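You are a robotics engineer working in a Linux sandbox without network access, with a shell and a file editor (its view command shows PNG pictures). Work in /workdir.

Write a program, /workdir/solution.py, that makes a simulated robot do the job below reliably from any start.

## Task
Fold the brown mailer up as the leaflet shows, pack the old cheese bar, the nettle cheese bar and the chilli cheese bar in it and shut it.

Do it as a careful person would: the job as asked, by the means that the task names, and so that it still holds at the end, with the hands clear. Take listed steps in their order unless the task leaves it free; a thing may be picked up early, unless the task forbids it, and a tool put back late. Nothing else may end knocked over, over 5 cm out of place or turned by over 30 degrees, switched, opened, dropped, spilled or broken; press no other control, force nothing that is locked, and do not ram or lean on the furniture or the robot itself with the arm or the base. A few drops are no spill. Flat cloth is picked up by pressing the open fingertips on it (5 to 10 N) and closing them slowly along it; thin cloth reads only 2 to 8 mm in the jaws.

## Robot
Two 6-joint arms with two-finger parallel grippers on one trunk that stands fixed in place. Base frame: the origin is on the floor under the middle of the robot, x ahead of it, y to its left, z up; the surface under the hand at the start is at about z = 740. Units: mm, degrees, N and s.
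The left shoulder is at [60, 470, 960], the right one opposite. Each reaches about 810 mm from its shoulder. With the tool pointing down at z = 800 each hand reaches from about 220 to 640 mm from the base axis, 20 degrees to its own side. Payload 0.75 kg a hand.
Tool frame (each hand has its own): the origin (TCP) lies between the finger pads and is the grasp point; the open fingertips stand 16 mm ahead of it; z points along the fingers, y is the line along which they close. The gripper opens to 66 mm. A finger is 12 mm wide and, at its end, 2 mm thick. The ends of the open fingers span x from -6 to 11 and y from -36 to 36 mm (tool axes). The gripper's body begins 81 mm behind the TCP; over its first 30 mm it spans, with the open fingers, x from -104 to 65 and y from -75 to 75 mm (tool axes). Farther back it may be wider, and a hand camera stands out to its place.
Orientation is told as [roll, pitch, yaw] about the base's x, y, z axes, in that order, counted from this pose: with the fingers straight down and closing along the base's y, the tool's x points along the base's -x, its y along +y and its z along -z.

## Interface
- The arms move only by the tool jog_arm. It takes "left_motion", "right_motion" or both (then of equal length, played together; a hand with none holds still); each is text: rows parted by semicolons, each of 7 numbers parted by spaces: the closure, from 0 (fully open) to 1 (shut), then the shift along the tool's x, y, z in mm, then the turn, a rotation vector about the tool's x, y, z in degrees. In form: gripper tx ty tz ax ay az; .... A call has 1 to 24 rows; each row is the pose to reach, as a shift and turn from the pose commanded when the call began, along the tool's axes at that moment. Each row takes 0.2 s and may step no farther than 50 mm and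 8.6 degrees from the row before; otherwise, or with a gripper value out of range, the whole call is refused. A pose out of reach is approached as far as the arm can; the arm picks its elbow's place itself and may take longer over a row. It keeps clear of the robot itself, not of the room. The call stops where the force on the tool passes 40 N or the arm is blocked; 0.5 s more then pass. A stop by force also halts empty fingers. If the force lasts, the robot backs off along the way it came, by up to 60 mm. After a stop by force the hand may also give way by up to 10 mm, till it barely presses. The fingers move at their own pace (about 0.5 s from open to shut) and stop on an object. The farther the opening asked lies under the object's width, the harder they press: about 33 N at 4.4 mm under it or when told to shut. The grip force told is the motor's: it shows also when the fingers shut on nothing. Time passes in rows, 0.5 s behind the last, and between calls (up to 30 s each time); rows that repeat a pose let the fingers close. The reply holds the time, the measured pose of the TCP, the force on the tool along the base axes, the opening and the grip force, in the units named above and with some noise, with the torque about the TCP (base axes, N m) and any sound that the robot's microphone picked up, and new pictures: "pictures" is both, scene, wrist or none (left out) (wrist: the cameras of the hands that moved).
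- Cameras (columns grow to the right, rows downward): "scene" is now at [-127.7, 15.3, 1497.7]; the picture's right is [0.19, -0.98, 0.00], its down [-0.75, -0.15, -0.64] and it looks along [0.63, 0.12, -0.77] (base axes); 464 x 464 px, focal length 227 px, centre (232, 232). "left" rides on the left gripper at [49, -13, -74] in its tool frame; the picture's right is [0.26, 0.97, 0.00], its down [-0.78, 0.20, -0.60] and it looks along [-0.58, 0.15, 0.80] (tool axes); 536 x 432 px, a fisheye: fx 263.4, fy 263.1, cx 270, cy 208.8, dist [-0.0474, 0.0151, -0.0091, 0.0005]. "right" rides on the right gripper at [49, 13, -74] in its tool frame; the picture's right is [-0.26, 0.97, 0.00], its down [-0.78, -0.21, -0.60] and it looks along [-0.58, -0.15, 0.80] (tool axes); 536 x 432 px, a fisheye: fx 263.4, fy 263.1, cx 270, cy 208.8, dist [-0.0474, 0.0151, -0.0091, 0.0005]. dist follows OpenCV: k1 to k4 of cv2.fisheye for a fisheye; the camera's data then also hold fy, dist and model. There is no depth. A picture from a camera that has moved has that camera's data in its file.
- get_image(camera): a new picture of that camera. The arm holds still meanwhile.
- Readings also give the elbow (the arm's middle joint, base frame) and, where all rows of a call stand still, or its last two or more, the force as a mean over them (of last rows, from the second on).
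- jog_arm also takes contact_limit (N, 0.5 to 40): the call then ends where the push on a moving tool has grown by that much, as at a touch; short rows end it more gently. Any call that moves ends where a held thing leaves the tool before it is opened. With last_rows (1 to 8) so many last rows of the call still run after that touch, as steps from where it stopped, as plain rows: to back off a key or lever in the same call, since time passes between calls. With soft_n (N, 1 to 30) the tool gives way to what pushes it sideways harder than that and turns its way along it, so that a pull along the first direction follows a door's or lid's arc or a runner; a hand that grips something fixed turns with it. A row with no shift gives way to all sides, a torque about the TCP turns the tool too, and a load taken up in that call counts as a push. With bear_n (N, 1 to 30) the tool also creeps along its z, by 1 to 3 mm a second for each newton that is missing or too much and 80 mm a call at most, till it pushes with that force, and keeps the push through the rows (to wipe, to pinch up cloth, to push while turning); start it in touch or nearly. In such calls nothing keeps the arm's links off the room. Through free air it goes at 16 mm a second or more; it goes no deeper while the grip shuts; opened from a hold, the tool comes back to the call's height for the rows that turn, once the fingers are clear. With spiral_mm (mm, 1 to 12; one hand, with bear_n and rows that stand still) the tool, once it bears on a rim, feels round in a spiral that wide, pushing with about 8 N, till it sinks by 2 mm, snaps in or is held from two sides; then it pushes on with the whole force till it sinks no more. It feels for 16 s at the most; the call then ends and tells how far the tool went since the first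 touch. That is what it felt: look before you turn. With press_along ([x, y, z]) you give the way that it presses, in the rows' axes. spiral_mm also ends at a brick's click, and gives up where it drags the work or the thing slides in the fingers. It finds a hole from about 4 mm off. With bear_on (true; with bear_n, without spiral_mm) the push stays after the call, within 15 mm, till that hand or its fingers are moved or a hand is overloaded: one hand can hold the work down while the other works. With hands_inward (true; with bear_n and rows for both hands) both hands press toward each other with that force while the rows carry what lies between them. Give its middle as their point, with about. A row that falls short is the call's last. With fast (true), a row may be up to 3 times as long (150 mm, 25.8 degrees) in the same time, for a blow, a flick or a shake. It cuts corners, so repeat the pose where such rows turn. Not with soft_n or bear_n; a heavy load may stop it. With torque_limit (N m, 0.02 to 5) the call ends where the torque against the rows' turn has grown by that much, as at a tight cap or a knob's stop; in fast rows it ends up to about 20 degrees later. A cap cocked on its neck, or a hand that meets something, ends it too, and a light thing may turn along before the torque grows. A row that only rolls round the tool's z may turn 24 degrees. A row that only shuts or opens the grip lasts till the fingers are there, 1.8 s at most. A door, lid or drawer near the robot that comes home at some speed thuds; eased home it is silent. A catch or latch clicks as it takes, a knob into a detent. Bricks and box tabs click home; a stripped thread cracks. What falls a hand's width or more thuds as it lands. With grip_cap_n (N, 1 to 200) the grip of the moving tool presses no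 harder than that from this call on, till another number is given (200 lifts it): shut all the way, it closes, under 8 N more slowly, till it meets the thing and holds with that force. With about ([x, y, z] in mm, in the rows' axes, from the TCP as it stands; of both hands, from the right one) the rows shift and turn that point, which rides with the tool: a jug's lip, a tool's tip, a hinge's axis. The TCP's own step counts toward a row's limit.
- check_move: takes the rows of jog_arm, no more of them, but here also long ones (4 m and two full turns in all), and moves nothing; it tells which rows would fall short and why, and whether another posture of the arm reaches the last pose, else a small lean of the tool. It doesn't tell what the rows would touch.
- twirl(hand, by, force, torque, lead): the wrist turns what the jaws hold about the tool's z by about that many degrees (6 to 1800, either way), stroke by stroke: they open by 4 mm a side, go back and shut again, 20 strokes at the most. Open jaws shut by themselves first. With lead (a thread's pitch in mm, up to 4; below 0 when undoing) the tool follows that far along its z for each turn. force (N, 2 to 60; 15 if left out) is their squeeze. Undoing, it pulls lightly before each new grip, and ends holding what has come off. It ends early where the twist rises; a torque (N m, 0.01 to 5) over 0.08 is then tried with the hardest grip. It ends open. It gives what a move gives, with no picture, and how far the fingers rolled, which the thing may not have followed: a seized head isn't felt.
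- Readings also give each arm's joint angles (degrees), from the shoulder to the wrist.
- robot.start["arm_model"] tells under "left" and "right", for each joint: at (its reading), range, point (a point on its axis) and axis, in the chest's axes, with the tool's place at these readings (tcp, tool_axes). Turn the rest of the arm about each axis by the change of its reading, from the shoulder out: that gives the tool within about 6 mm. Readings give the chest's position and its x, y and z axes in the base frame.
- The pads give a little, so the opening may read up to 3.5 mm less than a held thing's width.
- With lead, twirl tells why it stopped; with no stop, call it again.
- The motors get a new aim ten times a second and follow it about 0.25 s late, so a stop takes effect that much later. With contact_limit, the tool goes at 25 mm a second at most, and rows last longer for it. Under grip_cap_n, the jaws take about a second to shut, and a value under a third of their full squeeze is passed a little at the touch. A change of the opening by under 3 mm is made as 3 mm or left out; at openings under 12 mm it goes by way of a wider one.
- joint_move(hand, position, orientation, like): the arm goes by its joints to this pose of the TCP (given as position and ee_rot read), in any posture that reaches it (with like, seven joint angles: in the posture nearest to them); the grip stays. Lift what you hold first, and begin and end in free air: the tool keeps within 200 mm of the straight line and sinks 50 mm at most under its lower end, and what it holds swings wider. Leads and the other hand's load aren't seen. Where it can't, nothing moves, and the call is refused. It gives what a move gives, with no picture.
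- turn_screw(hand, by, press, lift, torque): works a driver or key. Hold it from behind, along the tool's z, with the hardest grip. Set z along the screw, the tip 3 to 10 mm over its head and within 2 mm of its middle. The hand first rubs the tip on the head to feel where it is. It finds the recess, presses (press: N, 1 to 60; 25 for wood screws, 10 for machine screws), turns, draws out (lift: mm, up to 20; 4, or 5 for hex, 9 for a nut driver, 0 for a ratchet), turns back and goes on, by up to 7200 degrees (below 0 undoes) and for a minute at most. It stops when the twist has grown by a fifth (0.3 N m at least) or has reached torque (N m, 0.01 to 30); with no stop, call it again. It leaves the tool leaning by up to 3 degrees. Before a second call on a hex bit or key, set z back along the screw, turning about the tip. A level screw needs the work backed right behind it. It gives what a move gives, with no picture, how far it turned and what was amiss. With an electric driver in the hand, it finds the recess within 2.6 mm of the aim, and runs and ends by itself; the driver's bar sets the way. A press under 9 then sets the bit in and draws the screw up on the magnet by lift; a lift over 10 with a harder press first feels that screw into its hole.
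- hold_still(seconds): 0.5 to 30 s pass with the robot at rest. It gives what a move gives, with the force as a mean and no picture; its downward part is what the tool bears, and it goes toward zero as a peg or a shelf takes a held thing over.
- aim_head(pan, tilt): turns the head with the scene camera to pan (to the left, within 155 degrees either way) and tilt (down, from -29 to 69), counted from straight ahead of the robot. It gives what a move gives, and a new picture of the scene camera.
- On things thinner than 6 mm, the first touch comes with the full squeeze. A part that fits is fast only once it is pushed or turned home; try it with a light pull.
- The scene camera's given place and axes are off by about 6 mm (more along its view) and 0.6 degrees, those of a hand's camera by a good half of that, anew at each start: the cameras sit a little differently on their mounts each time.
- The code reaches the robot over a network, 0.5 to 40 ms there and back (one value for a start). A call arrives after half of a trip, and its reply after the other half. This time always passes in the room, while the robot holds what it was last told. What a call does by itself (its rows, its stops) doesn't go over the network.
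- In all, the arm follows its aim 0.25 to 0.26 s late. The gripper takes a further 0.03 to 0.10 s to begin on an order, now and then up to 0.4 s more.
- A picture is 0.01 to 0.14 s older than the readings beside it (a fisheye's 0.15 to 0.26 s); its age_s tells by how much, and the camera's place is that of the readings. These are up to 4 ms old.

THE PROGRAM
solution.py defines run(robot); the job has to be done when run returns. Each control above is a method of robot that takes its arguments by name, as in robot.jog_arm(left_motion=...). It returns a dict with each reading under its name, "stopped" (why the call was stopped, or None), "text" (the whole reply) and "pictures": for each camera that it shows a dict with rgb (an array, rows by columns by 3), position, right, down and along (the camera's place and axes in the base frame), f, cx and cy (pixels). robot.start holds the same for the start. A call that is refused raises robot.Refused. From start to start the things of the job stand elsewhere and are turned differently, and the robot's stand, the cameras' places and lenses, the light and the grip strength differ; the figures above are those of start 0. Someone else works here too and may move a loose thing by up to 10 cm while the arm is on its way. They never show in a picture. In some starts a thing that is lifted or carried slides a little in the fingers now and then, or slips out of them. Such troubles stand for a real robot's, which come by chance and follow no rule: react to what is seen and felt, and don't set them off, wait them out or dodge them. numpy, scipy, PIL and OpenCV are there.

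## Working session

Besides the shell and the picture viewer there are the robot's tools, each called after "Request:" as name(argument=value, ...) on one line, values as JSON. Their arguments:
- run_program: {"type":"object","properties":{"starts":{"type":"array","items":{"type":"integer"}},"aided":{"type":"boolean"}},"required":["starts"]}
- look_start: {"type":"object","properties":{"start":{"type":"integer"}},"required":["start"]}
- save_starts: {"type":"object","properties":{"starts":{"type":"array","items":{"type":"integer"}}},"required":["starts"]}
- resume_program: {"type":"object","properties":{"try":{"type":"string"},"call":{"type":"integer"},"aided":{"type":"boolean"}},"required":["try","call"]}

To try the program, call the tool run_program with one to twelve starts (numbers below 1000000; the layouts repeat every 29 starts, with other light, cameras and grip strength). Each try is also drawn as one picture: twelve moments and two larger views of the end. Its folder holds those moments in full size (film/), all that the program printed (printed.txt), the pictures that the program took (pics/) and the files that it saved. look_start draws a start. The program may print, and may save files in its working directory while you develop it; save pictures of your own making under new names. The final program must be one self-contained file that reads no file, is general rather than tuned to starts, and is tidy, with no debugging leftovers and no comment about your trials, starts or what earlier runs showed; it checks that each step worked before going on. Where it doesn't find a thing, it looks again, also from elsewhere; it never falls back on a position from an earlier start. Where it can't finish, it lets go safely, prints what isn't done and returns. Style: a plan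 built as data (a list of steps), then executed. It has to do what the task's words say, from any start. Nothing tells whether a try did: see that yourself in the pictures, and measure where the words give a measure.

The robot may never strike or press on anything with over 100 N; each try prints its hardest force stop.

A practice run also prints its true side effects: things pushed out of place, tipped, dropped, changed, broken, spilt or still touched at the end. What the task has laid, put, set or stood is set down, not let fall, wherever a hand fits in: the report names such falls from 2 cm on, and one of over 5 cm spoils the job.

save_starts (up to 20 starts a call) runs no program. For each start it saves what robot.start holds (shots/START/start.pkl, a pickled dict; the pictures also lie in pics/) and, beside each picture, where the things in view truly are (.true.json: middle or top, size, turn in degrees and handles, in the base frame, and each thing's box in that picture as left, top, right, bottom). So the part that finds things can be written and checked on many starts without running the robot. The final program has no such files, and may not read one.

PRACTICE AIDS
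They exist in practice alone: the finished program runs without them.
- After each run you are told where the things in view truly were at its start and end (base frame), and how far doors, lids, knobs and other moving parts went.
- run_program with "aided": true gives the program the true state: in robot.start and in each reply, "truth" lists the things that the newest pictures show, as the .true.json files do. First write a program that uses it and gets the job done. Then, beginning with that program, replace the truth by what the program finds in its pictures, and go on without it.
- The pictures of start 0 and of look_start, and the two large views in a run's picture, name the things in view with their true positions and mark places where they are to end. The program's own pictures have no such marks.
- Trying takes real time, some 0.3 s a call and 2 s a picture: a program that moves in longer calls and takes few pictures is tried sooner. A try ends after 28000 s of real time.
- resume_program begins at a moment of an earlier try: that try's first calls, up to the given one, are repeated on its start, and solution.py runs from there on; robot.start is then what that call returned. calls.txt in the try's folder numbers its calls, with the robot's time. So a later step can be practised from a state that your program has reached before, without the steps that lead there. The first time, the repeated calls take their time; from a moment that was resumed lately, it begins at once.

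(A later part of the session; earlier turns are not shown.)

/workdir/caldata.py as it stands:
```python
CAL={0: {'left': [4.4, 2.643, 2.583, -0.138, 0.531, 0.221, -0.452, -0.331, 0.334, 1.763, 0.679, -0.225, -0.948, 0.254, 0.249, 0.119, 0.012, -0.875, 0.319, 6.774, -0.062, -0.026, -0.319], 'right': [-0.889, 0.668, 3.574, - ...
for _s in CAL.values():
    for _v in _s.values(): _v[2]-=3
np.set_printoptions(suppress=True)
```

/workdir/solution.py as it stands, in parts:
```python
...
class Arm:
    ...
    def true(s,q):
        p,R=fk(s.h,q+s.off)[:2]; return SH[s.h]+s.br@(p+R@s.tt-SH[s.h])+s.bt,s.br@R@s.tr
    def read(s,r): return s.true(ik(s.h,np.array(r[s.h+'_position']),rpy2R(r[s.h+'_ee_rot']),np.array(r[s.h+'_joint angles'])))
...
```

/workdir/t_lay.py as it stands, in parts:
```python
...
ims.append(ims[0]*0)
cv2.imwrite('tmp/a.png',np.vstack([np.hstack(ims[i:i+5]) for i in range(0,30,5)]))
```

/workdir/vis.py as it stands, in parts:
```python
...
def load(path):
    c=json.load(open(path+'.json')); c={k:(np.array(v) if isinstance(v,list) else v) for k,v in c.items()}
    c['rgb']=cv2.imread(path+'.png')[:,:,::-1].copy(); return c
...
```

View /workdir/runs/018_start19/film.png

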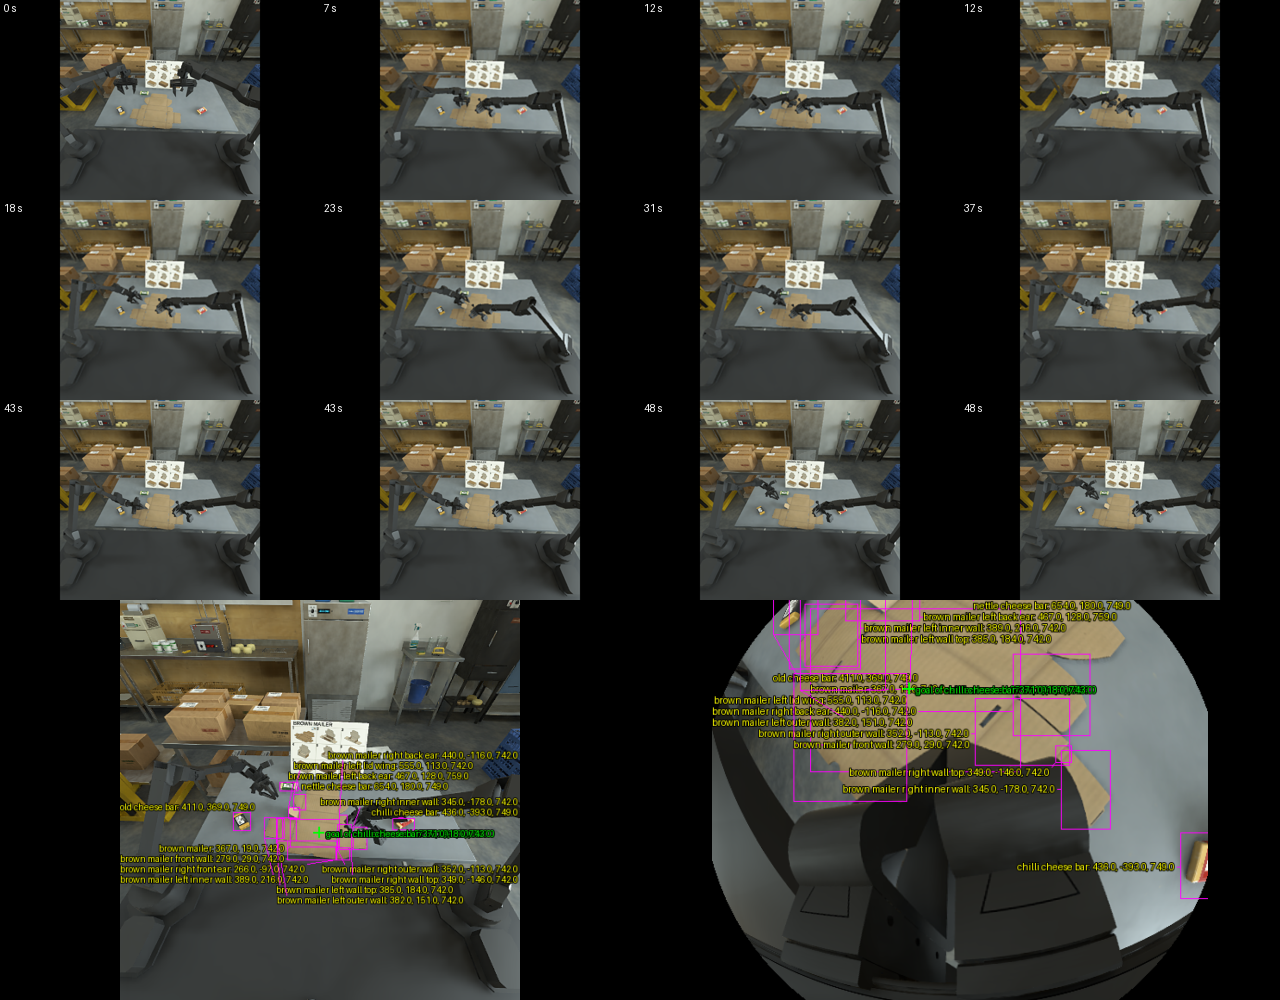

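```bash
cd /workdir && head -c 1500 runs/018_start19/calls.txt | cut -c1-160; echo; sed -n '/^def main/,$p' runs/016_start19/solution.py; sed -n '/^def hook/,/^def main/p' runs/016_start19/solution.py; cut -c1-200 runs/016_start19/printed.txt; python3 - <<'E'
import pickle
s=pickle.load(open('shots/19/start.pkl','rb'))
print({k:(v if k not in('pictures','text') else '...') for k,v in s.items()})
print({k:v for k,v in s['pictures']['left'].items() if k!='rgb'})
import json
t=json.load(open('shots/19/pics/000_scene.true.json'))
for x in t['things']: print(x['name'],x.get('shut_open'),x.get('pivot'))
E
```

```text
1 1.4 s joint_move
2 4.9 s joint_move
3 7.0 s jog_arm
4 9.2 s jog_arm
5 12.5 s jog_arm
6 17.6 s jog_arm
7 20.9 s jog_arm
8 23.5 s jog_arm
9 24.4 s jog_arm
10 25.5 s jog_arm
11 26.8 s jog_arm
12 28.4 s jog_arm
13 28.4 s get_image
14 31.1 s jog_arm
15 34.6 s jog_arm
16 35.8 s jog_arm
17 37.3 s jog_arm
18 38.0 s jog_arm
19 42.5 s jog_arm
20 47.9 s jog_arm

def main(robot):
    r=Rig(robot,CAL[19]); r.frame(370,38,-5); r.resume(2)
    B=fin(-1,66); h='left'; ph=-15; R=tilt(180,ph,'y')
    def hook(th):
        c,s=np.cos(np.radians(th)),np.sin(np.radians(th)); u=np.array([-c,0,s]); n=np.array([s,0,c]); H=np.array([-59,50,1.5])
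        return H+60*u-1.5*n+12*R[:,2] if th<90+ph else H+48*u-1.5*n
    r.go(left=[dict(d=(0,0,15),tip=B),dict(p=hook(30)+[-5,0,0],R=R)])
    r.jump('right',(15,-70,60),tilt(90,35,'y'),fin(0,0))
    r.go(right=[dict(p=(15,-70,10),g=1),dict(p=(15,-70,3),step=3),dict(F=(0,0,-18),n=3)]); r.say('hold','right')
    cur=30
    for top,back,wait in ((90,35,0),(90,35,20),(120,50,0),(140,60,0),(155,70,0),(155,70,20)):
        r.go(left=[dict(p=hook(t)) for t in np.linspace(cur,top,8)]); r.say('top%d'%top,h)
        if wait: r.last=robot.hold_still(seconds=wait)
        r.go(left=[dict(p=hook(t)) for t in np.linspace(top,back,8)]); r.say('back',h); cur=back
    r.last=robot.hold_still(seconds=20); r.say('wait',h)
    robot.get_image(camera='right')
hold r at [ 14.9 -70.4   1.6] want [ 15. -70.   3.] F [-6. -8. 24.] op 0.0 | M370,38,741 y-5 t0 fw=31 
top90 l at [-69.   48.7  48.3] want [-60.5  50.   49.5] F [-10.   9.   2.] op 66.0 | M373,39,741 y-6 t0 fw=75 
back l at [-104.8   48.4   24. ] want [-105.9   50.    23.1] F [ 2. -2.  3.] op 66.0 | M373,39,741 y-6 t0 fw=36 
top90 l at [-68.8  47.7  48. ] want [-60.5  50.   49.5] F [-9.  9.  2.] op 66.0 | M373,39,741 y-6 t0 fw=75 
back l at [-105.2   48.4   24. ] want [-105.9   50.    23.1] F [ 1. -3.  3.] op 66.0 | M374,39,741 y-7 t0 fw=43 
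top120 l at [-44.1  45.9  45.2] want [-36.3  50.   43.8] F [-9.  8.  4.] op 66.0 | M374,39,741 y-7 t0 fw=102 
back l at [-95.3  50.3  34. ] want [-95.6  50.   34.9] F [ 3. -4. -1.] op 66.0 | M374,39,741 y-7 t0 fw=50 
top140 l at [-28.2  44.3  36.6] want [-23.2  50.   33.5] F [-8.  6.  6.] op 66.0 | M374,39,741 y-7 t0 fw=125 
back l at [-86.2  49.6  40.5] want [-87.2  50.   41.1] F [ 5. -8. -3.] op 66.0 | M374,39,741 y-7 t0 fw=63 
top155 l at [-19.9  45.8  29.3] want [-16.1  50.   23.1] F [-9.  8. 12.] op 66.0 | M374,39,741 y-7 t0 fw=138 lfe=-6 rfe=-6 
back l at [-76.8  51.1  44.5] want [-77.8  50.   45.8] F [ 6. -8. -3.] op 66.0 | M374,39,741 y-7 t0 fw=71 lfe=-1 rfe=-1 
top155 l at [-20.1  45.4  28.6] want [-16.1  50.   23.1] F [-11.   9.  10.] op 66.0 | M374,39,741 y-7 t0 fw=139 lfe=-7 rfe=-7 
back l at [-77.5  50.5  44.9] want [-77.8  50.   45.8] F [ 5. -7. -4.] op 66.0 | M375,39,741 y-7 t0 fw=85 lfe=-2 rfe=-2 
wait l at [-78.2  50.9  46.7] want [-77.8  50.   45.8] F [ 1. -4. -2.] op 66.0 | M375,39,741 y-7 t0 fw=85 lfe=-2 rfe=-2 
{'stopped': None, 'text': '...', 'time_s': 0.0, 'left_position': [389.0, 228.7, 1010.2], 'left_ee_rot': [0.6, 0.7, -0.2], 'left_wrist_force': [0.2, 0.3, 0.5], 'left_torque': [-0.03, -0.04, -0.04], 'left_opening': 66.0, 'left_finger_force': 0.1, 'left_joint angles': [36.3, 10.5, 0.0, 86.1, -0.1, 84.4, 36.1], 'left_elbow': [151.1, 402.9, 1244.0], 'right_position': [327.4, -130.9, 1054.8], 'right_ee_rot': [-0.7, 0.5, 0.3], 'right_wrist_force': [0.6, 0.9, 0.4], 'right_torque': [-0.04, 0.02, -0.02], 'right_opening': 66.0, 'right_finger_force': 0.1, 'right_joint angles': [51.8, 15.1, 0.0, 71.0, 0.0, 94.8, 51.4], 'right_elbow': [144.0, -363.0, 1234.0], 'chest position': [-0.1, 0.2, 959.9], 'chest axes': [[1.0, 0.0, 0.0], [0.0, 1.0, 0.0], [0.0, 0.0, 1.0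]], 'head pan, tilt': [1.3, 47.4], 'pictures': '...', 'arm_model': {'left': {'at': [36.35, 10.48, 0.0, 86.09, -0.08, 84.4, 36.14], 'range': [[-175.0, 175.0], [-104.0, 70.0], [0.0, 0.0], [2.0, 178.0], [-175.0, 175.0], [-105.0, 126.0], [-175.0, 175.0]], 'point': [[60.0, 470.0, -48.0], [60.0, 470.0, 0.0], [60.0, 470.0, 0.0], [151.1, 403.0, 284.2], [311.1, 285.2, 261.3], [391.2, 226.3, 249.8], [389.8, 227.5, 145.1]], 'axis': [[0.0, 0.0, -1.0], [0.5927, 0.8054, 0.0], [0.0, 0.0, 0.0], [0.5927, 0.8054, 0.0], [-0.8001, 0.5888, 0.1144], [0.5928, 0.8053, 0.0013], [0.0129, -0.0111, 0.9999]], 'slides': [False, False, False, False, False, False, False], 'tcp': [388.7, 228.5, 50.1], 'tool_axes': [[-0.9999, 0.003, 0.0121], [0.0031, 0.9999, 0.0111], [-0.0121, 0.0111, -0.9999]]}, 'right': {'at': [51.76, 15.1, 0.0, 70.99, -0.01, 94.82, 51.44], 'range': [[-175.0, 175.0], [-104.0, 70.0], [0.0, 0.0], [2.0, 178.0], [-175.0, 175.0], [-105.0, 126.0], [-175.0, 175.0]], 'point': [[60.0, -470.0, -48.1], [60.0, -470.0, 0.0], [60.0, -470.0, 0.0], [144.0, -363.4, 274.1], [267.5, -206.7, 287.8], [329.2, -128.3, 294.6], [328.2, -129.7, 189.8]], 'axis': [[0.0, 0.0, 1.0], [-0.7855, 0.6189, 0.0], [0.0, 0.0, 0.0], [-0.7855, 0.6189, 0.0], [0.6175, 0.7836, 0.0682], [-0.7855, 0.6189, -0.0003], [-0.0097, -0.0127, -0.9999]], 'slides': [False, False, False, False, False, False, False], 'tcp': [327.3, -130.9, 94.9], 'tool_axes': [[-0.9999, -0.0048, 0.0089], [-0.0049, 0.9999, -0.0127], [-0.0089, -0.0127, -0.9999]]}}}
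{'position': array([ 340.6,  215.6, 1084.9]), 'right': array([-0.2529,  0.9674,  0.0127]), 'down': array([0.783 , 0.1968, 0.59  ]), 'along': array([ 0.5683,  0.1592, -0.8073]), 'f': 263.4, 'cx': 270.0, 'cy': 208.8, 'fy': 263.1, 'dist': array([-0.0474,  0.0151, -0.0091,  0.0005]), 'model': 'fisheye', 'age_s': 0.181}
brown mailer None None
old cheese bar None None
brown mailer inside None None
nettle cheese bar None None
chilli cheese bar None None
brown mailer left inner wall [90.0, 0.0] [385.0, 208.0, 741.0]
brown mailer left wall top [90.0, 0.0] [384.0, 201.0, 741.0]
brown mailer left outer wall [90.0, 0.0] [379.0, 142.0, 741.0]
brown mailer left back ear [90.0, 0.0] [468.0, 131.0, 741.0]
brown mailer left front ear [90.0, 0.0] [290.0, 146.0, 741.0]
brown mailer right wall top [90.0, 0.0] [356.0, -123.0, 741.0]
brown mailer right inner wall [90.0, 0.0] [355.0, -129.0, 741.0]
brown mailer right outer wall [90.0, 0.0] [361.0, -64.0, 741.0]
brown mailer right front ear [90.0, 0.0] [272.0, -53.0, 741.0]
brown mailer left lid wing [90.0, 0.0] [551.0, 116.0, 741.0]
brown mailer right back ear [90.0, 0.0] [450.0, -68.0, 741.0]
```

```bash
mkdir -p /workdir/src && cd /workdir/src && cat > a_geom.py <<'E'
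"""Fold a flat mailer blank into a box, pack three cheese bars in it and shut it.

Units are mm, degrees, N and s.  The mailer's frame has its origin on the table under the middle of
the floor panel, X toward the lid and Y to the left.  Steps are written for the left hand ("near")
working on the left side with the right hand ("far") helping, and are mirrored for the other side.
"""
from dataclasses import dataclass, field

import cv2
import numpy as np
from scipy.ndimage import map_coordinates
from scipy.optimize import least_squares
from scipy.spatial.transform import Rotation


class Trouble(Exception):
    """A step did not go as it should."""


# ---------------------------------------------------------------- geometry

def vec(*values):
    return np.array(values, float)


def unit(v):
    return np.asarray(v, float) / np.linalg.norm(v)


def cos(angle):
    return np.cos(np.radians(angle))


def sin(angle):
    return np.sin(np.radians(angle))


def wrap(angle, period=360):
    return (angle + period / 2) % period - period / 2


def rot(x, y, z):
    """The matrix of a rotation vector."""
    return cv2.Rodrigues(np.radians(vec(x, y, z)))[0]


def rotvec(matrix):
    return Rotation.from_matrix(matrix).as_rotvec(degrees=True)


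def aimed(z, x):
    """Tool axes with the fingers along z and the tool's x as near to x as it can be."""
    z = unit(z)
    x = unit(x - z * np.dot(x, z))
    return np.column_stack([x, np.cross(z, x), z])


DOWN = np.diag([-1.0, 1.0, -1.0])


def leaning(toward, by, yaw=0):
    """Tool axes: pointing down and yawed, then with the wrist leant toward an azimuth."""
    return rot(-by * sin(toward), by * cos(toward), 0) @ rot(0, 0, yaw) @ DOWN


# ---------------------------------------------------------------- arm kinematics

SHOULDER = {1: vec(60, 470, 960), -1: vec(60, -470, 960)}
UPPER_ARM, FOREARM, HAND, ELBOW_BEND = 305.85, 300.0, 199.7, 11.227
JOINT_LOW = vec(-175, -104, -1, 2, -175, -105, -175)
JOINT_HIGH = vec(175, 70, 1, 178, 175, 126, 175)
JOINT_STIFFNESS = vec(70, 255, np.inf, 235, 85, 88, 12)     # N m per radian
JOINT_PLAY = vec(0.14, 0.63, 0, 0.45, 0.3, 0.3, 0.2)        # how far friction holds a joint back


def chain(side, q):
    """The TCP, the tool's axes, and each joint's axis and a point on it."""
    turret = rot(0, 0, -side * q[0])
    elbow = SHOULDER[side] + UPPER_ARM * (turret @ rot(0, q[1] + ELBOW_BEND, 0))[:, 2]
    forearm = turret @ rot(0, q[1] + q[3], 0)
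    wrist = elbow + FOREARM * forearm[:, 2]
    rolled = forearm @ rot(0, 0, -side * q[4])
    tool = rolled @ rot(0, q[5], 0) @ rot(0, 0, -side * q[6])
    axes = np.array([-side * turret[:, 2], turret[:, 1], np.zeros(3), turret[:, 1],
                     -side * forearm[:, 2], rolled[:, 1], -side * tool[:, 2]])
    points = np.array([SHOULDER[side]] * 3 + [elbow] + [wrist] * 3)
    return wrist + HAND * tool[:, 2], tool, axes, points


def postures(side, tcp, tool):
    """Both sets of joint angles for a pose (wrist bent either way); none if it is out of reach."""
    span = tcp - HAND * tool[:, 2] - SHOULDER[side]
    length = np.linalg.norm(span)
    if length > UPPER_ARM + FOREARM - 0.5:
        return []
    turret = np.degrees(np.arctan2(span[1], span[0]))
    elbow = np.degrees(np.arccos((length ** 2 - UPPER_ARM ** 2 - FOREARM ** 2) / (2 * UPPER_ARM * FOREARM)))
    lift = np.degrees(np.arctan2(np.hypot(*span[:2]), span[2])
                      - np.arccos((UPPER_ARM ** 2 + length ** 2 - FOREARM ** 2) / (2 * UPPER_ARM * length)))
    forearm = rot(0, 0, turret) @ rot(0, lift + elbow, 0)
    a, b, c = Rotation.from_matrix(forearm.T @ tool).as_euler('ZYZ', degrees=True)
    arm = [-side * turret, lift - ELBOW_BEND, 0, elbow + ELBOW_BEND]
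    return [vec(*arm, -side * a, b, -side * c), vec(*arm, wrap(180 - side * a), -b, wrap(180 - side * c))]


def nearest(options, q):
    return min(options, key=lambda option: np.abs(wrap(option - q)).sum())


def room(q):
    """How far the joints stay from their limits."""
    return np.delete(np.minimum(q - JOINT_LOW, JOINT_HIGH - q), 2).min()


def deflection(side, q, tip, push):
    """How far the joints give under the arm's weight and while the fingertip pushes with a force."""
    tcp, tool, axes, points = chain(side, q)
    drop = np.cross(axes, tcp - points)[:, 2] / 1000
    weight = vec(0, 0.15, 0, 0.35, 0, 0, 0) - vec(0, 1.9, 0, 0, 3.5, 1.3, 0) * drop
    torque = np.cross(axes, tcp + tool @ tip - points) @ push / 1000
    return weight - np.degrees(torque / JOINT_STIFFNESS)


E
cat > b_motion.py <<'E'
# ---------------------------------------------------------------- moving the hands

TABLE = 740.0
OPEN = 66.0
ROW_TIME = 0.2


def fingertip(finger, gap):
    """The end of the finger on the tool's +y or -y side (0: between them), in tool axes."""
    return vec(4.5, finger * gap / 2, 16)


@dataclass
class Way:
    """A way point of one fingertip.  What is left out stays as it is."""
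    at: object = None       # where the fingertip goes
    by: object = None       # or how far it shifts
    turn: object = None     # the tool's axes
    finger: object = None   # which fingertip is meant
    gap: object = None      # the opening of the fingers
    grip: object = None     # the opening asked for, where a held thing keeps them from it
    push: object = None     # the force that the fingertip is to exert
    speed: float = 80.0
    time: float = ROW_TIME


@dataclass
class Aim:
    """What a hand is trying to do, in base axes."""
    tcp: np.ndarray
    tool: np.ndarray
    finger: int = 0
    gap: float = OPEN
    grip: float = OPEN
    push: np.ndarray = field(default_factory=lambda: np.zeros(3))

    @property
    def tip(self):
        return self.tcp + self.tool @ fingertip(self.finger, self.gap)


class Hand:
    """One arm, with what is known of its errors."""

    def __init__(self, name, reply):
        self.name = name
        self.side = 1 if name == 'left' else -1
        self.errors = np.zeros(17)
        self.settle(reply)

    def true_pose(self, q, errors=None):
        """Where the tool really is at these joint readings."""
        e = self.errors if errors is None else errors
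        tcp, tool = chain(self.side, q + np.insert(e[6:12], 2, 0))[:2]
        base, shoulder = rot(*e[3:6]), SHOULDER[self.side]
        return shoulder + e[:3] + base @ (tcp + tool @ e[12:15] - shoulder), base @ tool @ rot(*e[15:17], 0)

    def readings_for(self, tcp, tool):
        """The joint readings at which the tool really has this pose."""
        e = self.errors
        base, shoulder = rot(*e[3:6]), SHOULDER[self.side]
        tool = base.T @ tool @ rot(*e[15:17], 0).T
        tcp = shoulder + base.T @ (tcp - e[:3] - shoulder) - tool @ e[12:15]
        return [wrap(q - np.insert(e[6:12], 2, 0)) for q in postures(self.side, tcp, tool)]

    def joints(self, reply):
        """The joint readings of a reply, made exact with the finer reading of the pose."""
        rough = vec(*reply[self.name + '_joint angles'])
        tool = Rotation.from_euler('xyz', reply[self.name + '_ee_rot'], degrees=True).as_matrix() @ DOWN
        exact = nearest(postures(self.side, vec(*reply[self.name + '_position']), tool) or [rough], rough)
        return exact if np.abs(exact - rough).max() < 1 else rough

    def settle(self, reply):
        """Take the measured pose as the commanded one, as the robot does after a stop."""
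        self.q = self.joints(reply)
        self.slack = np.zeros(7)
        self.command = chain(self.side, self.q)[:2]
        gap = float(np.clip(reply[self.name + '_opening'], 0, OPEN))
        self.aim = Aim(*self.true_pose(self.q), gap=gap, grip=gap)

    def follow(self, aim):
        """The pose to command next so that the soft arm ends up where it is aimed."""
        options = self.readings_for(aim.tcp, aim.tool)
        if not options:
            raise Trouble(f'the {self.name} hand cannot reach')
        q = nearest(options, self.q)
        if room(q) < 0 or np.abs(q - self.q).max() > 120:
            raise Trouble(f'the {self.name} arm would meet a joint limit')
        self.slack = np.clip(self.slack + (q - self.q) / 0.1, -1, 1)
        self.q, self.aim = q, aim
        give = deflection(self.side, q, fingertip(aim.finger, aim.gap), aim.push)
        return chain(self.side, q - give + JOINT_PLAY * self.slack)[:2]


class Rig:
    """Both hands, moved in a frame on the table that may be mirrored."""

    def __init__(self, robot):
        self.robot = robot
        self.reply = robot.start
        self.hands = {1: Hand('left', self.reply), -1: Hand('right', self.reply)}
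        self.sounds = []
        self.use((0, 0, 0), 1)

    def use(self, place, side):
        """Work in the frame at (x, y, yaw), with the hand of that side as the near one."""
        self.side = side
        self.mirror = np.diag([1.0, side, 1.0])
        self.origin = vec(place[0], place[1], TABLE)
        self.axes = rot(0, 0, place[2]) @ self.mirror
        self.near, self.far = self.hands[side], self.hands[-side]

    def target(self, aim, way):
        """The aim that a way point sets, coming from the given one."""
        finger = aim.finger if way.finger is None else way.finger * self.side
        tool = aim.tool if way.turn is None else self.axes @ way.turn @ self.mirror
        gap = aim.gap if way.gap is None else way.gap
        grip = way.grip if way.grip is not None else aim.grip if way.gap is None else gap
        push = aim.push if way.push is None else self.axes @ way.push
        tip = aim.tcp + aim.tool @ fingertip(finger, aim.gap) if way.at is None else self.origin + self.axes @ way.at
        if way.by is not None:
            tip = tip + self.axes @ way.by
        return Aim(tip - tool @ fingertip(finger, gap), tool, finger, gap, grip, push)

    def path(self, aim, ways):
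        """The aims, one a row, that lead through the way points."""
        aims = []
        for way in ways:
            end = self.target(aim, way)
            start = aim.tcp + aim.tool @ fingertip(end.finger, aim.gap)
            turn = rotvec(aim.tool.T @ end.tool)
            time = max(way.time, np.linalg.norm(end.tip - start) / way.speed, np.linalg.norm(turn) / 35)
            for t in np.linspace(0, 1, int(np.ceil(time / ROW_TIME - 1e-6)) + 1)[1:]:
                tool = aim.tool @ rot(*turn * t)
                gap = aim.gap + t * (end.gap - aim.gap)
                tcp = start + t * (end.tip - start) - tool @ fingertip(end.finger, gap)
                aims.append(Aim(tcp, tool, end.finger, gap, aim.grip + t * (end.grip - aim.grip),
                                aim.push + t * (end.push - aim.push)))
            aim = end
        return aims

    def hear(self, reply):
        self.reply = reply
        if reply.get('sound'):
            self.sounds.append(str(reply['sound']))
        return reply

    def move(self, near=(), far=(), **options):
        """Take the hands through their way points at the same time."""
        paths = {hand: self.path(hand.aim, ways) for hand, ways in ((self.near, near), (self.far, far)) if ways}
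        count = max(map(len, paths.values()))
        rows = {hand: [(aim.grip, *hand.follow(aim)) for aim in aims + aims[-1:] * (count - len(aims))]
                for hand, aims in paths.items()}
        for first in range(0, count, 24):
            motions = {}
            for hand in rows:
                tcp, tool = hand.command
                part = rows[hand][first:first + 24]
                numbers = [(1 - grip / OPEN, *tool.T @ (p - tcp), *rotvec(tool.T @ r)) for grip, p, r in part]
                motions[hand.name + '_motion'] = ';'.join(' '.join(f'{x:.3f}' for x in row) for row in numbers)
                hand.command = part[-1][1:]
            if self.hear(self.robot.jog_arm(**motions, **options))['stopped']:
                for hand in rows:
                    hand.settle(self.reply)
                raise Trouble(self.reply['stopped'])

    def jump(self, hand, way, then=()):
        """Go through free air by the joints, in the posture that best suits the way points to come."""
        aim = self.target(hand.aim, way)
        aim.gap, aim.grip, aim.push = hand.aim.gap, hand.aim.grip, np.zeros(3)
        q = self.posture(hand, [aim] + self.path(aim, then))
        if q is None:
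            raise Trouble(f'the {hand.name} hand cannot reach')
        tcp, tool = chain(hand.side, q - deflection(hand.side, q, np.zeros(3), aim.push))[:2]
        angles = Rotation.from_matrix(tool @ DOWN).as_euler('xyz', degrees=True)
        self.hear(self.robot.joint_move(hand=hand.name, position=tcp.tolist(), orientation=angles.tolist(),
                                        like=q.tolist()))
        if self.reply['stopped']:
            hand.settle(self.reply)
            raise Trouble(self.reply['stopped'])
        hand.q, hand.aim, hand.command, hand.slack = q, aim, (tcp, tool), np.zeros(7)

    @staticmethod
    def posture(hand, aims):
        """Joint readings for the first aim from which all of them can be followed, or None."""
        options = [hand.readings_for(aim.tcp, aim.tool) for aim in aims]
        if not all(options):
            return None
        for start in sorted(options[0], key=lambda q: np.abs(q - hand.q).max()):
            track = [start]
            for choice in options[1:]:
                track.append(track[-1] + wrap(nearest(choice, track[-1]) - track[-1]))
            if min(map(room, track)) > 3:
                return start
        return None

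    def wait(self, seconds):
        self.hear(self.robot.hold_still(seconds=seconds))

    def opening(self, hand):
        return self.reply[hand.name + '_opening']

    def tip(self, hand):
        """Where the fingertip that is being moved has got to."""
        tcp, tool = hand.true_pose(hand.joints(self.reply))
        return self.axes.T @ (tcp + tool @ fingertip(hand.aim.finger, self.opening(hand)) - self.origin)


E
cat > c_model.py <<'E'
# ---------------------------------------------------------------- the mailer

CARD = 3.0
WALL_X, LID_X, TUCK_X = 59.0, 118.2, 232.7
EAR_Y, OUTER_Y, TOP_Y, INNER_Y, WING_Y = 100.0, 103.3, 162.3, 169.1, 92.0


@dataclass
class Panel:
    parent: object
    hinge: np.ndarray       # a point of the crease in the flat blank
    axis: np.ndarray        # folding up turns the panel about this
    outline: np.ndarray     # corners in the flat blank


def build_panels():
    """The panels of the blank by name; those of one side are named (part, side)."""
    def panel(parent, x, y, axis, outline):
        return Panel(parent, vec(x, y, CARD / 2), vec(*axis), np.array(outline, float))

    def both_halves(half):
        return half + [(x, -y) for x, y in reversed(half)]

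    ear = [(62.5, 100), (117, 100), (115, 130), (101, 156), (67, 156), (63, 152)]
    wing = [(122, 92), (227.4, 92), (209.5, 142), (170, 142), (160, 137), (150, 131), (141, 124), (133, 116.5),
            (127, 108.5), (123.5, 101)]
    tuck = [(TUCK_X, 87.5), (266, 87.5), (273.5, 86), (280, 82), (284, 75.5), (285.5, 68)]
    panels = {
        'floor': panel(None, 0, 0, (0, 0, 0), both_halves([(-WALL_X, OUTER_Y), (WALL_X, OUTER_Y)])),
        'front': panel('floor', -WALL_X, 0, (0, 1, 0), both_halves([(-WALL_X, EAR_Y), (-119, EAR_Y), (-119, 12), (-109, 4)])),
        'back': panel('floor', WALL_X, 0, (0, -1, 0), both_halves([(WALL_X, EAR_Y), (LID_X, EAR_Y)])),
        'lid': panel('back', LID_X, 0, (0, -1, 0), both_halves([(LID_X, WING_Y), (TUCK_X, WING_Y)])),
        'tuck': panel('lid', TUCK_X, 0, (0, -1, 0), both_halves(tuck)),
    }
    for side in (1, -1):
        for name, parent, y, outline in (
                ('front ear', 'front', EAR_Y, [(-x, y) for x, y in ear]),
                ('back ear', 'back', EAR_Y, ear),
                ('wing', 'lid', WING_Y, wing),
                ('outer', 'floor', OUTER_Y, [(-61, OUTER_Y), (61, OUTER_Y), (61, TOP_Y), (-61, TOP_Y)]),
                ('top', ('outer', side), TOP_Y, [(-58, TOP_Y), (58, TOP_Y), (58, INNER_Y), (-58, INNER_Y)]),
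                ('inner', ('top', side), INNER_Y, [(-58, INNER_Y), (58, INNER_Y), (54.5, 227.6), (-54.5, 227.6)])):
            panels[name, side] = panel(parent, 0, side * y, (side, 0, 0), [(x, side * y) for x, y in outline])
    return panels


PANELS = build_panels()


def folded(angles):
    """For each panel the rotation and shift that take it from the flat blank to its folded place."""
    poses = {None: (np.eye(3), np.zeros(3))}
    for name, panel in PANELS.items():
        turn, shift = poses[panel.parent]
        bend = rot(*panel.axis * angles.get(name, 0))
        poses[name] = (turn @ bend, shift + turn @ (panel.hinge - bend @ panel.hinge))
    return poses


def on(name, angles, x, y, z=CARD / 2):
    """Where a point of the flat blank is when the creases have these angles."""
    turn, shift = folded(angles)[name]
    return turn @ vec(x, y, z) + shift


E
cat > dev.py <<'E'
# ---- development aids
import pickle, sys
np.set_printoptions(precision=1, suppress=True, linewidth=200)
TN={'front wall':'front','back wall':'back','lid':'lid','tuck':'tuck','tuck flap':'tuck','lid tuck':'tuck'}
for _s,_n in ((1,'left'),(-1,'right')):
    for _a,_b in (('front ear','front ear'),('back ear','back ear'),('lid wing','wing'),('outer wall','outer'),('wall top','top'),('inner wall','inner')): TN[_n+' '+_a]=(_b,_s)
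def things(r):
    t=r.get('truth',[]); return t.get('things',[]) if isinstance(t,dict) else t
def short(k): return k[0] if isinstance(k,str) else 'LR'[k[1]<0]+''.join(w[0] for w in k[0].split())
def truth_state(r):
    place=None; ang={}
    for t in things(r):
        if t['name']=='brown mailer': place=(t['centre'][0],t['centre'][1],t['yaw']+90,t['centre'][2],t['tilt'])
        elif 'now' in t: ang[TN.get(t['name'][13:],t['name'])]=t['now']
    return place,ang
def truth(r):
    p,a=truth_state(r)
    return ('M%d,%d y%d z%d t%d '%p if p else '')+' '.join(sorted('%s=%.0f'%(short(k),v) for k,v in a.items() if abs(v)>1.5))
def say(rig,tag,hand=None):
    hand=hand or rig.near; want=rig.axes.T@(hand.aim.tip-rig.origin)
    print('%.0f'%rig.reply['time_s'],tag,hand.name[0],want.round(),'err',(rig.tip(hand)-want).round(),'F',(rig.axes.T@rig.reply[hand.name+'_wrist_force']).round(),'op',rig.opening(hand),'|',truth(rig.reply),*rig.sounds); rig.sounds.clear()
def load_cal(rig,start):
    for h in rig.hands.values():
        h.errors=np.array(CAL[start][h.name][:17]); h.settle(rig.reply)
def resync(rig,up=0):
    for h in rig.hands.values():
        rig.jump(h,Way(by=(0,0,up)))
E
cat ../caldata.py >> dev.py
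cat > ../dry.py <<'E'
"""offline dry run: python3 dry.py [draw rows...]  (runs solution.py against a kinematic robot, prints clearances)"""
import sys, pickle, numpy as np, cv2, itertools
from scipy.spatial import ConvexHull
G={}; exec(open('solution.py').read(),G); globals().update({k:v for k,v in G.items() if not k.startswith('__')})
def box(x,y,z): return np.array(list(itertools.product(x,y,z)),float)
def parts(gap):
    f=np.array([(10,0,16),(-1,0,16),(10,2.5,16),(-1,2.5,16),(19,25,-34),(19,3,-34),(-18,25,-34),(-18,3,-34),(22,28,-72),(22,4,-72),(-24,4,-75),(-24,28,-75)],float)+[0,gap/2,0]
    return {'f+':f,'f-':f*[1,-1,1],'rail':box((-25,25),(-75,75),(-81,-100)),'motor':box((-45,35),(-35,35),(-81,-140)),'d405':box((-104,-60),(-21,21),(-92,-135)),'fish':box((35,65),(-28,28),(-70,-105)),'wrist':box((-28,28),(-28,28),(-140,-220))}
def cloud(v,step=6):
    h=ConvexHull(v); P=[]
    for a,b in {tuple(sorted((s[i],s[(i+1)%3]))) for s in h.simplices for i in range(3)}: P.append(np.linspace(v[a],v[b],int(np.linalg.norm(v[a]-v[b])/step)+2))
    return np.concatenate(P),h.equations
_c={}
def solids(gap):
    g=round(gap)
    if g not in _c: _c[g]={k:cloud(v) for k,v in parts(g).items()}
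    return _c[g]
PP={}
for n,p in PANELS.items():
    o=p.outline; X,Y=np.meshgrid(np.arange(o[:,0].min(),o[:,0].max(),3.),np.arange(o[:,1].min(),o[:,1].max(),3.))
    P=[q for q in zip(X.ravel(),Y.ravel()) if cv2.pointPolygonTest(o.astype(np.float32),q,False)>=0]+[tuple(q) for a,b in zip(o,np.roll(o,1,0)) for q in np.linspace(a,b,20)]
    PP[n]=np.c_[np.array(P),np.full(len(P),1.5)]
def sd(P,eq): return (P@eq[:,:3].T+eq[:,3]).max(1).min()
BASE=cloud(box((-100,185),(-600,600),(790,833)),1e9)[1]
class Fake:
    class Refused(Exception): pass
    def __init__(s,start):
        s.start=pickle.load(open('shots/%d/start.pkl'%start,'rb')); s.t=0; s.start['fake']=True; s.q={}; s.gap={}; s.place=(0,0,0); s.angles={}; s.snaps=[]; s.worst={}; s.rig=None; s.lim={}
        for n in ('left','right'): s.q[n]=np.array(s.start[n+'_joint angles']); s.gap[n]=66.
    def reply(s):
        r={'stopped':None,'time_s':s.t,'pictures':{},'fake':True}
        for n,sd_ in (('left',1),('right',-1)):
            p,R=chain(sd_,s.q[n])[:2]; r.update({n+'_position':p.tolist(),n+'_ee_rot':Rotation.from_matrix(R@DOWN).as_euler('xyz',degrees=True).tolist(),n+'_joint angles':s.q[n].tolist(),n+'_opening':round(s.rig.hands[sd_].aim.gap,1) if s.rig else 66,n+'_wrist_force':[0,0,0],n+'_finger_force':0})
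        return r
    def check(s,aims):
        pose={h:(a.tcp,a.tool,a.gap) for h,a in aims.items()}; F=folded(s.angles); B=rot(0,0,s.place[2]); o=vec(*s.place[:2],740); s.snaps.append((pose,dict(s.angles),s.place))
        def note(k,v): s.worst[k]=min(s.worst.get(k,99),v)
        for h,(p,R,g) in pose.items():
            for k,(P,eq) in solids(g).items():
                W=P@R.T+p; nm=h.name[0]+'.'+k
                note(nm+'/table',(W[P[:,2]<8][:,2]).min()-740); note(nm+'/base',sd(W,BASE))
                for n in PANELS:
                    Q=((PP[n]@F[n][0].T+F[n][1])@B.T+o-p)@R; note(nm+'/'+(short(n) if n not in('floor',) else 'fl'),sd(Q,eq)-1.5)
                if h.side>0:
                    p2,R2,g2=pose[s.rig.hands[-1]]
                    for k2,(P2,eq2) in solids(g2).items(): note(nm+'/r.'+k2,min(sd((W-p2)@R2,eq2),sd((P2@R2.T+p2-p)@R,eq)))
    def report(s,tag):
        print('   %-10s t=%.0f #%d'%(tag,s.t,len(s.snaps)-1),' '.join('%s:%.0f'%(k,v) for k,v in sorted(s.worst.items(),key=lambda x:x[1]) if v<(2 if '.f+' in k[:4] or '.f-' in k[:4] else 12) and not (k[2]=='f' and k[3] in '+-' and v>-2.5 and '/r.' not in k))[:230],'|',' '.join('%s reach%.0f q4[%.0f,%.0f] q5[%.0f,%.0f] q6[%.0f,%.0f]'%(n[0],max(np.linalg.norm(chain(1,q)[3][4]-SHOULDER[1]) for q in Q),*[f(np.array(Q)[:,j]) for j in (4,5,6) for f in (min,max)]) for n,Q in s.lim.items())); s.worst={}; s.lim={}
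    def joint_move(s,hand,position,orientation,like):
        h=s.rig.hands[1 if hand=='left' else -1]; q0=s.q[hand]; q1=np.array(like)
        for t in np.linspace(0,1,9)[1:]:
            aims={x:x.aim for x in s.rig.hands.values()}; aims[h]=Aim(*h.true_pose(q0+(q1-q0)*t),gap=h.aim.gap); s.check(aims)
        s.t+=.8+np.abs(q1-q0).max()/60; s.q[hand]=q1; return s.reply()
    def jog_arm(s,**k):
        for n in ('left','right'):
            if n+'_motion' in k:
                rows=np.array([[float(x) for x in r.split()] for r in k[n+'_motion'].split(';')]); d=np.diff(np.vstack([np.zeros(7),rows]),axis=0)
                st=[np.linalg.norm(rotvec(rot(*a[4:]).T@rot(*b[4:]))) for a,b in zip(np.vstack([np.zeros(7),rows]),rows)]
                if np.linalg.norm(d[:,1:4],axis=1).max()>50 or max(st)>8.6: print('   REFUSED step',np.linalg.norm(d[:,1:4],axis=1).max(),max(st))
                s.q[n]=s.rig.hands[1 if n=='left' else -1].q
        s.t+=len(rows)*.2+.5; return s.reply()
    def hold_still(s,seconds): s.t+=seconds; return s.reply()
    def get_image(s,camera): return s.reply()
fake=Fake(19)
_move=Rig.move; _init=Rig.__init__
def init(self,robot): _init(self,robot); fake.rig=self
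def move(self,near=(),far=(),**o):
    paths={h:self.path(h.aim,w) for h,w in ((self.near,near),(self.far,far)) if w}; n=max(map(len,paths.values()))
    for i in range(n):
        aims={h:h.aim for h in self.hands.values()}; aims.update({h:p[min(i,len(p)-1)] for h,p in paths.items()})
        if i%2==1 or i==n-1: fake.check(aims)
    for h,p in paths.items():
        q=h.q
        for a in p:
            op=h.readings_for(a.tcp,a.tool)
            if op: q2=nearest(op,q); q=q+wrap(q2-q); fake.lim.setdefault(h.name,[]).append(q)
    _move(self,near,far,**o)
Rig.__init__=init; Rig.move=move
def say_(rig,tag,hand=None): fake.report(tag)
G['say']=say_; G['FAKE']=fake
def draw(idx):
    out=[]
    for i in idx:
        pose,ang,place=fake.snaps[i]; F=folded(ang); B=rot(0,0,place[2]); o=vec(*place[:2],740); row=[]
        for V,c0 in ((np.array([[0,-1,0],[-1,0,0],[0,0,1.]]),(260,260)),(np.array([[0,-1,0],[0,0,-1],[-1,0,0.]]),(260,380)),(np.array([[1,0,0],[0,0,-1],[0,-1,0.]]),(200,380))):
            im=np.full((400,480,3),255,np.uint8); pr=lambda P:((((P-o)@V.T)[:,:2]+c0)*8).astype(np.int32)
            for n,p in PANELS.items(): cv2.polylines(im,[pr((np.c_[p.outline,np.full(len(p.outline),1.5)]@F[n][0].T+F[n][1])@B.T+o)],True,(30,100,170),1,cv2.LINE_AA,3)
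            for h,(p,R,g) in pose.items():
                for k,v in parts(g).items(): cv2.polylines(im,[cv2.convexHull(pr(v@R.T+p))],True,(200,0,0) if h.side>0 else (0,130,0),1,cv2.LINE_AA,3)
            cv2.polylines(im,[cv2.convexHull(pr(box((-100,185),(-600,600),(790,833))))],True,(180,180,180),1,8,3); cv2.putText(im,str(i),(5,15),0,.5,(0,0,0)); row.append(im)
        out.append(np.hstack(row))
    cv2.imwrite('tmp/a.png',np.vstack(out))
try: G['run'](fake)
except Trouble as e: fake.report('TROUBLE'); print(e)
if len(sys.argv)>1: draw([int(x) for x in sys.argv[1:]])
E
cat > ../b.sh <<'E'
#!/bin/bash
# b.sh exp.py -> solution.py
cd /workdir/src; cat a_geom.py b_motion.py c_model.py $(ls d_*.py e_*.py 2>/dev/null) dev.py "$@" > ../solution.py
E
chmod +x ../b.sh
```

```text
(no output)
```

```bash
cd /workdir/src && cat > e_fold.py <<'E'
# ---------------------------------------------------------------- folding

HOME = Way(at=(-40, 260, 190), turn=leaning(90, 20), finger=0)


def hold_floor(rig, x, y, lean=30, gap=36, force=24):
    """Press the far hand's two fingertips on the floor panel."""
    turn = leaning(-90, lean, 90)
    rig.jump(rig.far, Way(at=(x, y - 30, 100), turn=turn, finger=0))
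    return [Way(at=(x, y, 12), gap=gap, speed=150), Way(at=(x, y, CARD), speed=25), Way(push=(0, 0, -force), time=0.4)]


def let_floor_go():
    return [Way(push=(0, 0, 0)), Way(by=(0, -4, 15)), Way(by=(0, -50, 90), speed=150), Way(by=(0, -120, 40), speed=200)]


def pinch_up(rig, crease, toward, yaw, length, angle=34):
    """Raise a flat flap a little: one finger presses on its crease, the other takes its edge along."""
    outward = vec(cos(toward), sin(toward), 0)
    spot = vec(*crease, CARD) - 2.5 * outward
    finger = -1 if cos(yaw + 90 - toward) > 0 else 1
    rig.jump(rig.near, Way(at=spot + (0, 0, 50), turn=leaning(toward, 2, yaw), finger=finger))
    rig.move([Way(at=spot + (0, 0, 7), gap=OPEN, speed=120), Way(at=spot, speed=20), Way(push=(0, 0, -18), time=0.4)])
    rig.move([Way(gap=length, grip=0, time=1.0), Way(time=0.6)], grip_cap_n=6)
    say(rig, 'pinch')
    rig.move([Way(turn=leaning(toward, -angle, yaw)), Way(time=1.0)])
    say(rig, 'lifted')
    rig.move([Way(gap=OPEN, time=0.4), Way(time=0.2), Way(push=(0, 0, 0)), Way(by=(0, 0, 25))], grip_cap_n=200)


def ear_grip(wall, ear, slant):
    """Tool axes with the pads flat on the left back ear and the fingers slanting toward its lower edge."""
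    turn = folded({'back': wall, ('back ear', 1): ear})['back ear', 1][0]
    return turn @ aimed(vec(-sin(slant), -cos(slant), 0), vec(-cos(slant), sin(slant), 0))


def on_ear(wall, ear, z=CARD / 2):
    return on(('back ear', 1), {'back': wall, ('back ear', 1): ear}, 87, 126, z)


def raise_back(rig):
    pinch_up(rig, (87, EAR_Y), 90, 0, 55)
    down = hold_floor(rig, 15, 35)
    rig.move([Way(at=(98, 172, 25), turn=ear_grip(0, 40, 0), finger=1), Way(at=(96, 162, 4), speed=40)], down)
    say(rig, 'held', rig.far)
    rig.move([Way(at=(94, 114, 4), speed=50), Way(at=on_ear(0, 52, -0.5), turn=ear_grip(0, 52, 40))])
    say(rig, 'scooped')
    rig.move([Way(gap=CARD, grip=0, time=1.4), Way(time=0.4)])
    say(rig, 'clamped')
    rig.move(far=let_floor_go())
    say(rig, 'free')
    for wall, ear in ((30, 40), (60, 22), (90, 4), (110, 0), (125, 0), (135, 0)):
        rig.move([Way(at=on_ear(wall, ear), turn=ear_grip(wall, ear, 40), finger=0, push=(0, 0, -5))])
        say(rig, 'roll%d' % wall)
    rig.wait(6)
    say(rig, 'dwell')
    rig.move([Way(at=on_ear(wall, 0), turn=ear_grip(wall, 0, 40), push=(0, 0, -2)) for wall in (120, 100, 82)])
    say(rig, 'back')


E
cat > x1.py <<'E'
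def run(robot):
    rig=Rig(robot); load_cal(rig,19); rig.use((370,39,-5),1)
    if robot.start.get('fake'): FAKE.place=(370,39,-5)
    rig.jump(rig.near,Way(at=(87,97,60),turn=DOWN,finger=-1),[Way(at=on_ear(w,e),turn=ear_grip(w,e,40)) for w,e in ((0,52),(60,22),(90,4),(135,0))])
    raise_back(rig)
    robot.get_image(camera='scene')
E
cd .. && ./b.sh x1.py && python3 dry.py
```

```text
   TROUBLE    t=0 #-1  | 
the left hand cannot reach
```

```bash
cd /workdir && cat > t1.py <<'E'
exec(open('solution.py').read())
for cx in (300,340,370):
  for w,e,g in ((0,88,0),(0,122,0),(0,40,0),(0,52,40),(30,40,40),(60,22,40),(90,4,40),(110,0,40),(135,0,40)):
    R=ear_grip(w,e,g); p=on_ear(w,e)+[cx,0,740]-R@[4.5,0,16]
    print(cx,w,e,g,round(np.linalg.norm(p-HAND*R[:,2]-SHOULDER[1])),[q[4:].round() for q in postures(1,p,R)])
E
python3 t1.py
```

```text
300 0 88 0 491 [array([ 2., 55., 47.]), array([-178.,  -55., -133.])]
300 0 122 0 598 [array([-18., 106.,  55.]), array([ 162., -106., -125.])]
300 0 40 0 385 [array([ 91.,  42., -50.]), array([-89., -42., 130.])]
300 0 52 40 538 [array([46., 86., -3.]), array([-134.,  -86.,  177.])]
300 30 40 40 448 [array([ 53.,  56., -36.]), array([-127.,  -56.,  144.])]
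300 60 22 40 379 [array([ 79.,  41., -92.]), array([-101.,  -41.,   88.])]
300 90 4 40 342 [array([ 102.,   39., -147.]), array([-78., -39.,  33.])]
300 110 0 40 307 [array([131.,  39., 172.]), array([-49., -39.,  -8.])]
300 135 0 40 273 [array([166.,  58., 129.]), array([-14., -58., -51.])]
340 0 88 0 519 [array([ 2., 60., 43.]), array([-178.,  -60., -137.])]
340 0 122 0 622 []
340 0 40 0 420 [array([ 83.,  44., -43.]), array([-97., -44., 137.])]
340 0 52 40 573 [array([45., 94.,  3.]), array([-135.,  -94., -177.])]
340 30 40 40 483 [array([ 50.,  61., -32.]), array([-130.,  -61.,  148.])]
340 60 22 40 414 [array([ 72.,  44., -85.]), array([-108.,  -44.,   95.])]
340 90 4 40 376 [array([  93.,   40., -139.]), array([-87., -40.,  41.])]
340 110 0 40 340 [array([121.,  38., 180.]), array([-59., -38.,  -0.])]
340 135 0 40 301 [array([158.,  54., 131.]), array([-22., -54., -49.])]
370 0 88 0 541 [array([ 2., 64., 41.]), array([-178.,  -64., -139.])]
370 0 122 0 640 []
370 0 40 0 446 [array([ 78.,  45., -37.]), array([-102.,  -45.,  143.])]
370 0 52 40 600 [array([ 46., 102.,  10.]), array([-134., -102., -170.])]
370 30 40 40 509 [array([ 47.,  65., -29.]), array([-133.,  -65.,  151.])]
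370 60 22 40 440 [array([ 68.,  46., -81.]), array([-112.,  -46.,   99.])]
370 90 4 40 403 [array([  87.,   41., -133.]), array([-93., -41.,  47.])]
370 110 0 40 365 [array([ 113.,   37., -174.]), array([-67., -37.,   6.])]
370 135 0 40 323 [array([153.,  51., 134.]), array([-27., -51., -46.])]
```

```bash
cd /workdir && cat > t1.py <<'E'
exec(open('solution.py').read())
import pickle
st=pickle.load(open('shots/19/start.pkl','rb'))
class Rb: start=st
rig=Rig(Rb)
def test(place,E=50,G=40):
    rig.use(place,1); h=rig.near
    ways=[Way(at=(98,172,25),turn=ear_grip(0,40,0),finger=1),Way(at=(94,114,4)),Way(at=on_ear(0,E),turn=ear_grip(0,E,G)),Way(gap=3)]+[Way(at=on_ear(w,e),turn=ear_grip(w,e,G)) for w,e in ((30,40),(60,22),(90,4),(135,0))]
    for w in ways: w.speed=500
    a=rig.target(h.aim,ways[0]); aims=[a]+rig.path(a,ways[1:])
    op=[h.readings_for(x.tcp,x.tool) for x in aims]
    if not all(op): return -99
    best=-98
    for s in op[0]:
        t=[s]
        for c in op[1:]: t.append(t[-1]+wrap(nearest(c,t[-1])-t[-1]))
        best=max(best,min(map(room,t)))
    p=rig.target(h.aim,Way(at=(87,97.5,3),turn=leaning(90,-34),finger=-1,gap=55))
    if not h.readings_for(p.tcp,p.tool): return -97
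    return best
for E,G in ((50,40),(46,33)):
 for cx in (270,320,370):
  print('E',E,'cx',cx)
  for cy in (-100,-50,0,50,100,150): print('  cy',cy,[round(test((cx,cy,y),E,G)) for y in (-30,-15,0,15,30,40)])
import json
print([ (lambda t:(int(t['centre'][0]),int(t['centre'][1]),int(t['yaw']+90)))([t for t in json.load(open(f'shots/{i}/pics/000_scene.true.json'))['things'] if t['name']=='brown mailer'][0]) for i in range(29)])
E
python3 t1.py
```

```text
E 50 cx 270
  cy -100 [-99, -99, -97, -97, 1, 10]
  cy -50 [-99, -99, -8, -2, 7, 16]
  cy 0 [-99, -9, -1, 4, 13, 21]
  cy 50 [-99, 1, 5, 9, 18, 14]
  cy 100 [-13, 7, 10, 14, 15, 8]
  cy 150 [-7, 8, 15, 7, 9, 4]
E 50 cx 320
  cy -100 [-99, -99, -99, -97, -97, -97]
  cy -50 [-99, -99, -97, -97, 1, 8]
  cy 0 [-99, -99, -7, -1, 6, 14]
  cy 50 [-99, -99, 0, 4, 11, 18]
  cy 100 [-99, -4, 5, 9, 15, 16]
  cy 150 [-99, -1, 10, 13, 14, 13]
E 50 cx 370
  cy -100 [-99, -99, -99, -97, -97, -97]
  cy -50 [-99, -99, -99, -97, -97, 1]
  cy 0 [-99, -99, -99, -7, 0, 6]
  cy 50 [-99, -99, -8, -2, 4, 10]
  cy 100 [-99, -99, -1, 3, 8, 14]
  cy 150 [-99, -99, 5, 7, 12, 16]
E 46 cx 270
  cy -100 [-99, -99, -97, -97, 12, 23]
  cy -50 [-99, -97, 0, 7, 19, 27]
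  cy 0 [-99, 1, 6, 13, 24, 22]
  cy 50 [-12, 8, 12, 18, 20, 14]
  cy 100 [-1, 14, 17, 9, 14, 8]
  cy 150 [2, 16, 22, 2, 3, 4]
E 46 cx 320
  cy -100 [-99, -99, -97, -97, -97, -97]
  cy -50 [-99, -99, -97, -97, 11, 21]
  cy 0 [-99, -99, 1, 7, 17, 26]
  cy 50 [-99, 1, 7, 12, 21, 21]
  cy 100 [-99, 6, 12, 17, 18, 16]
  cy 150 [-16, 8, 17, 18, 4, 12]
E 46 cx 370
  cy -100 [-99, -99, -99, -97, -97, -97]
  cy -50 [-99, -99, -97, -97, -97, 12]
  cy 0 [-99, -99, -97, 1, 9, 17]
  cy 50 [-99, -99, 1, 6, 14, 21]
  cy 100 [-99, -99, 6, 11, 17, 24]
  cy 150 [-99, -5, 11, 15, 14, 17]
[(294, 18, 12), (366, 64, -11), (306, 81, -7), (324, -38, -2), (369, -18, -27), (252, 9, 6), (378, -1, 32), (374, 99, -26), (311, 98, 6), (274, -137, 23), (357, -19, -26), (342, -30, 16), (259, -102, -6), (322, 71, -9), (367, -11, 29), (295, -10, -26), (322, -2, 30), (355, 78, -27), (339, -81, -22), (370, 39, -5), (349, 52, -40), (287, 14, 1), (353, 81, -10), (331, -40, -20), (348, -67, 6), (321, -53, -16), (289, 158, -8), (282, -78, -20), (326, 60, -14)]
```

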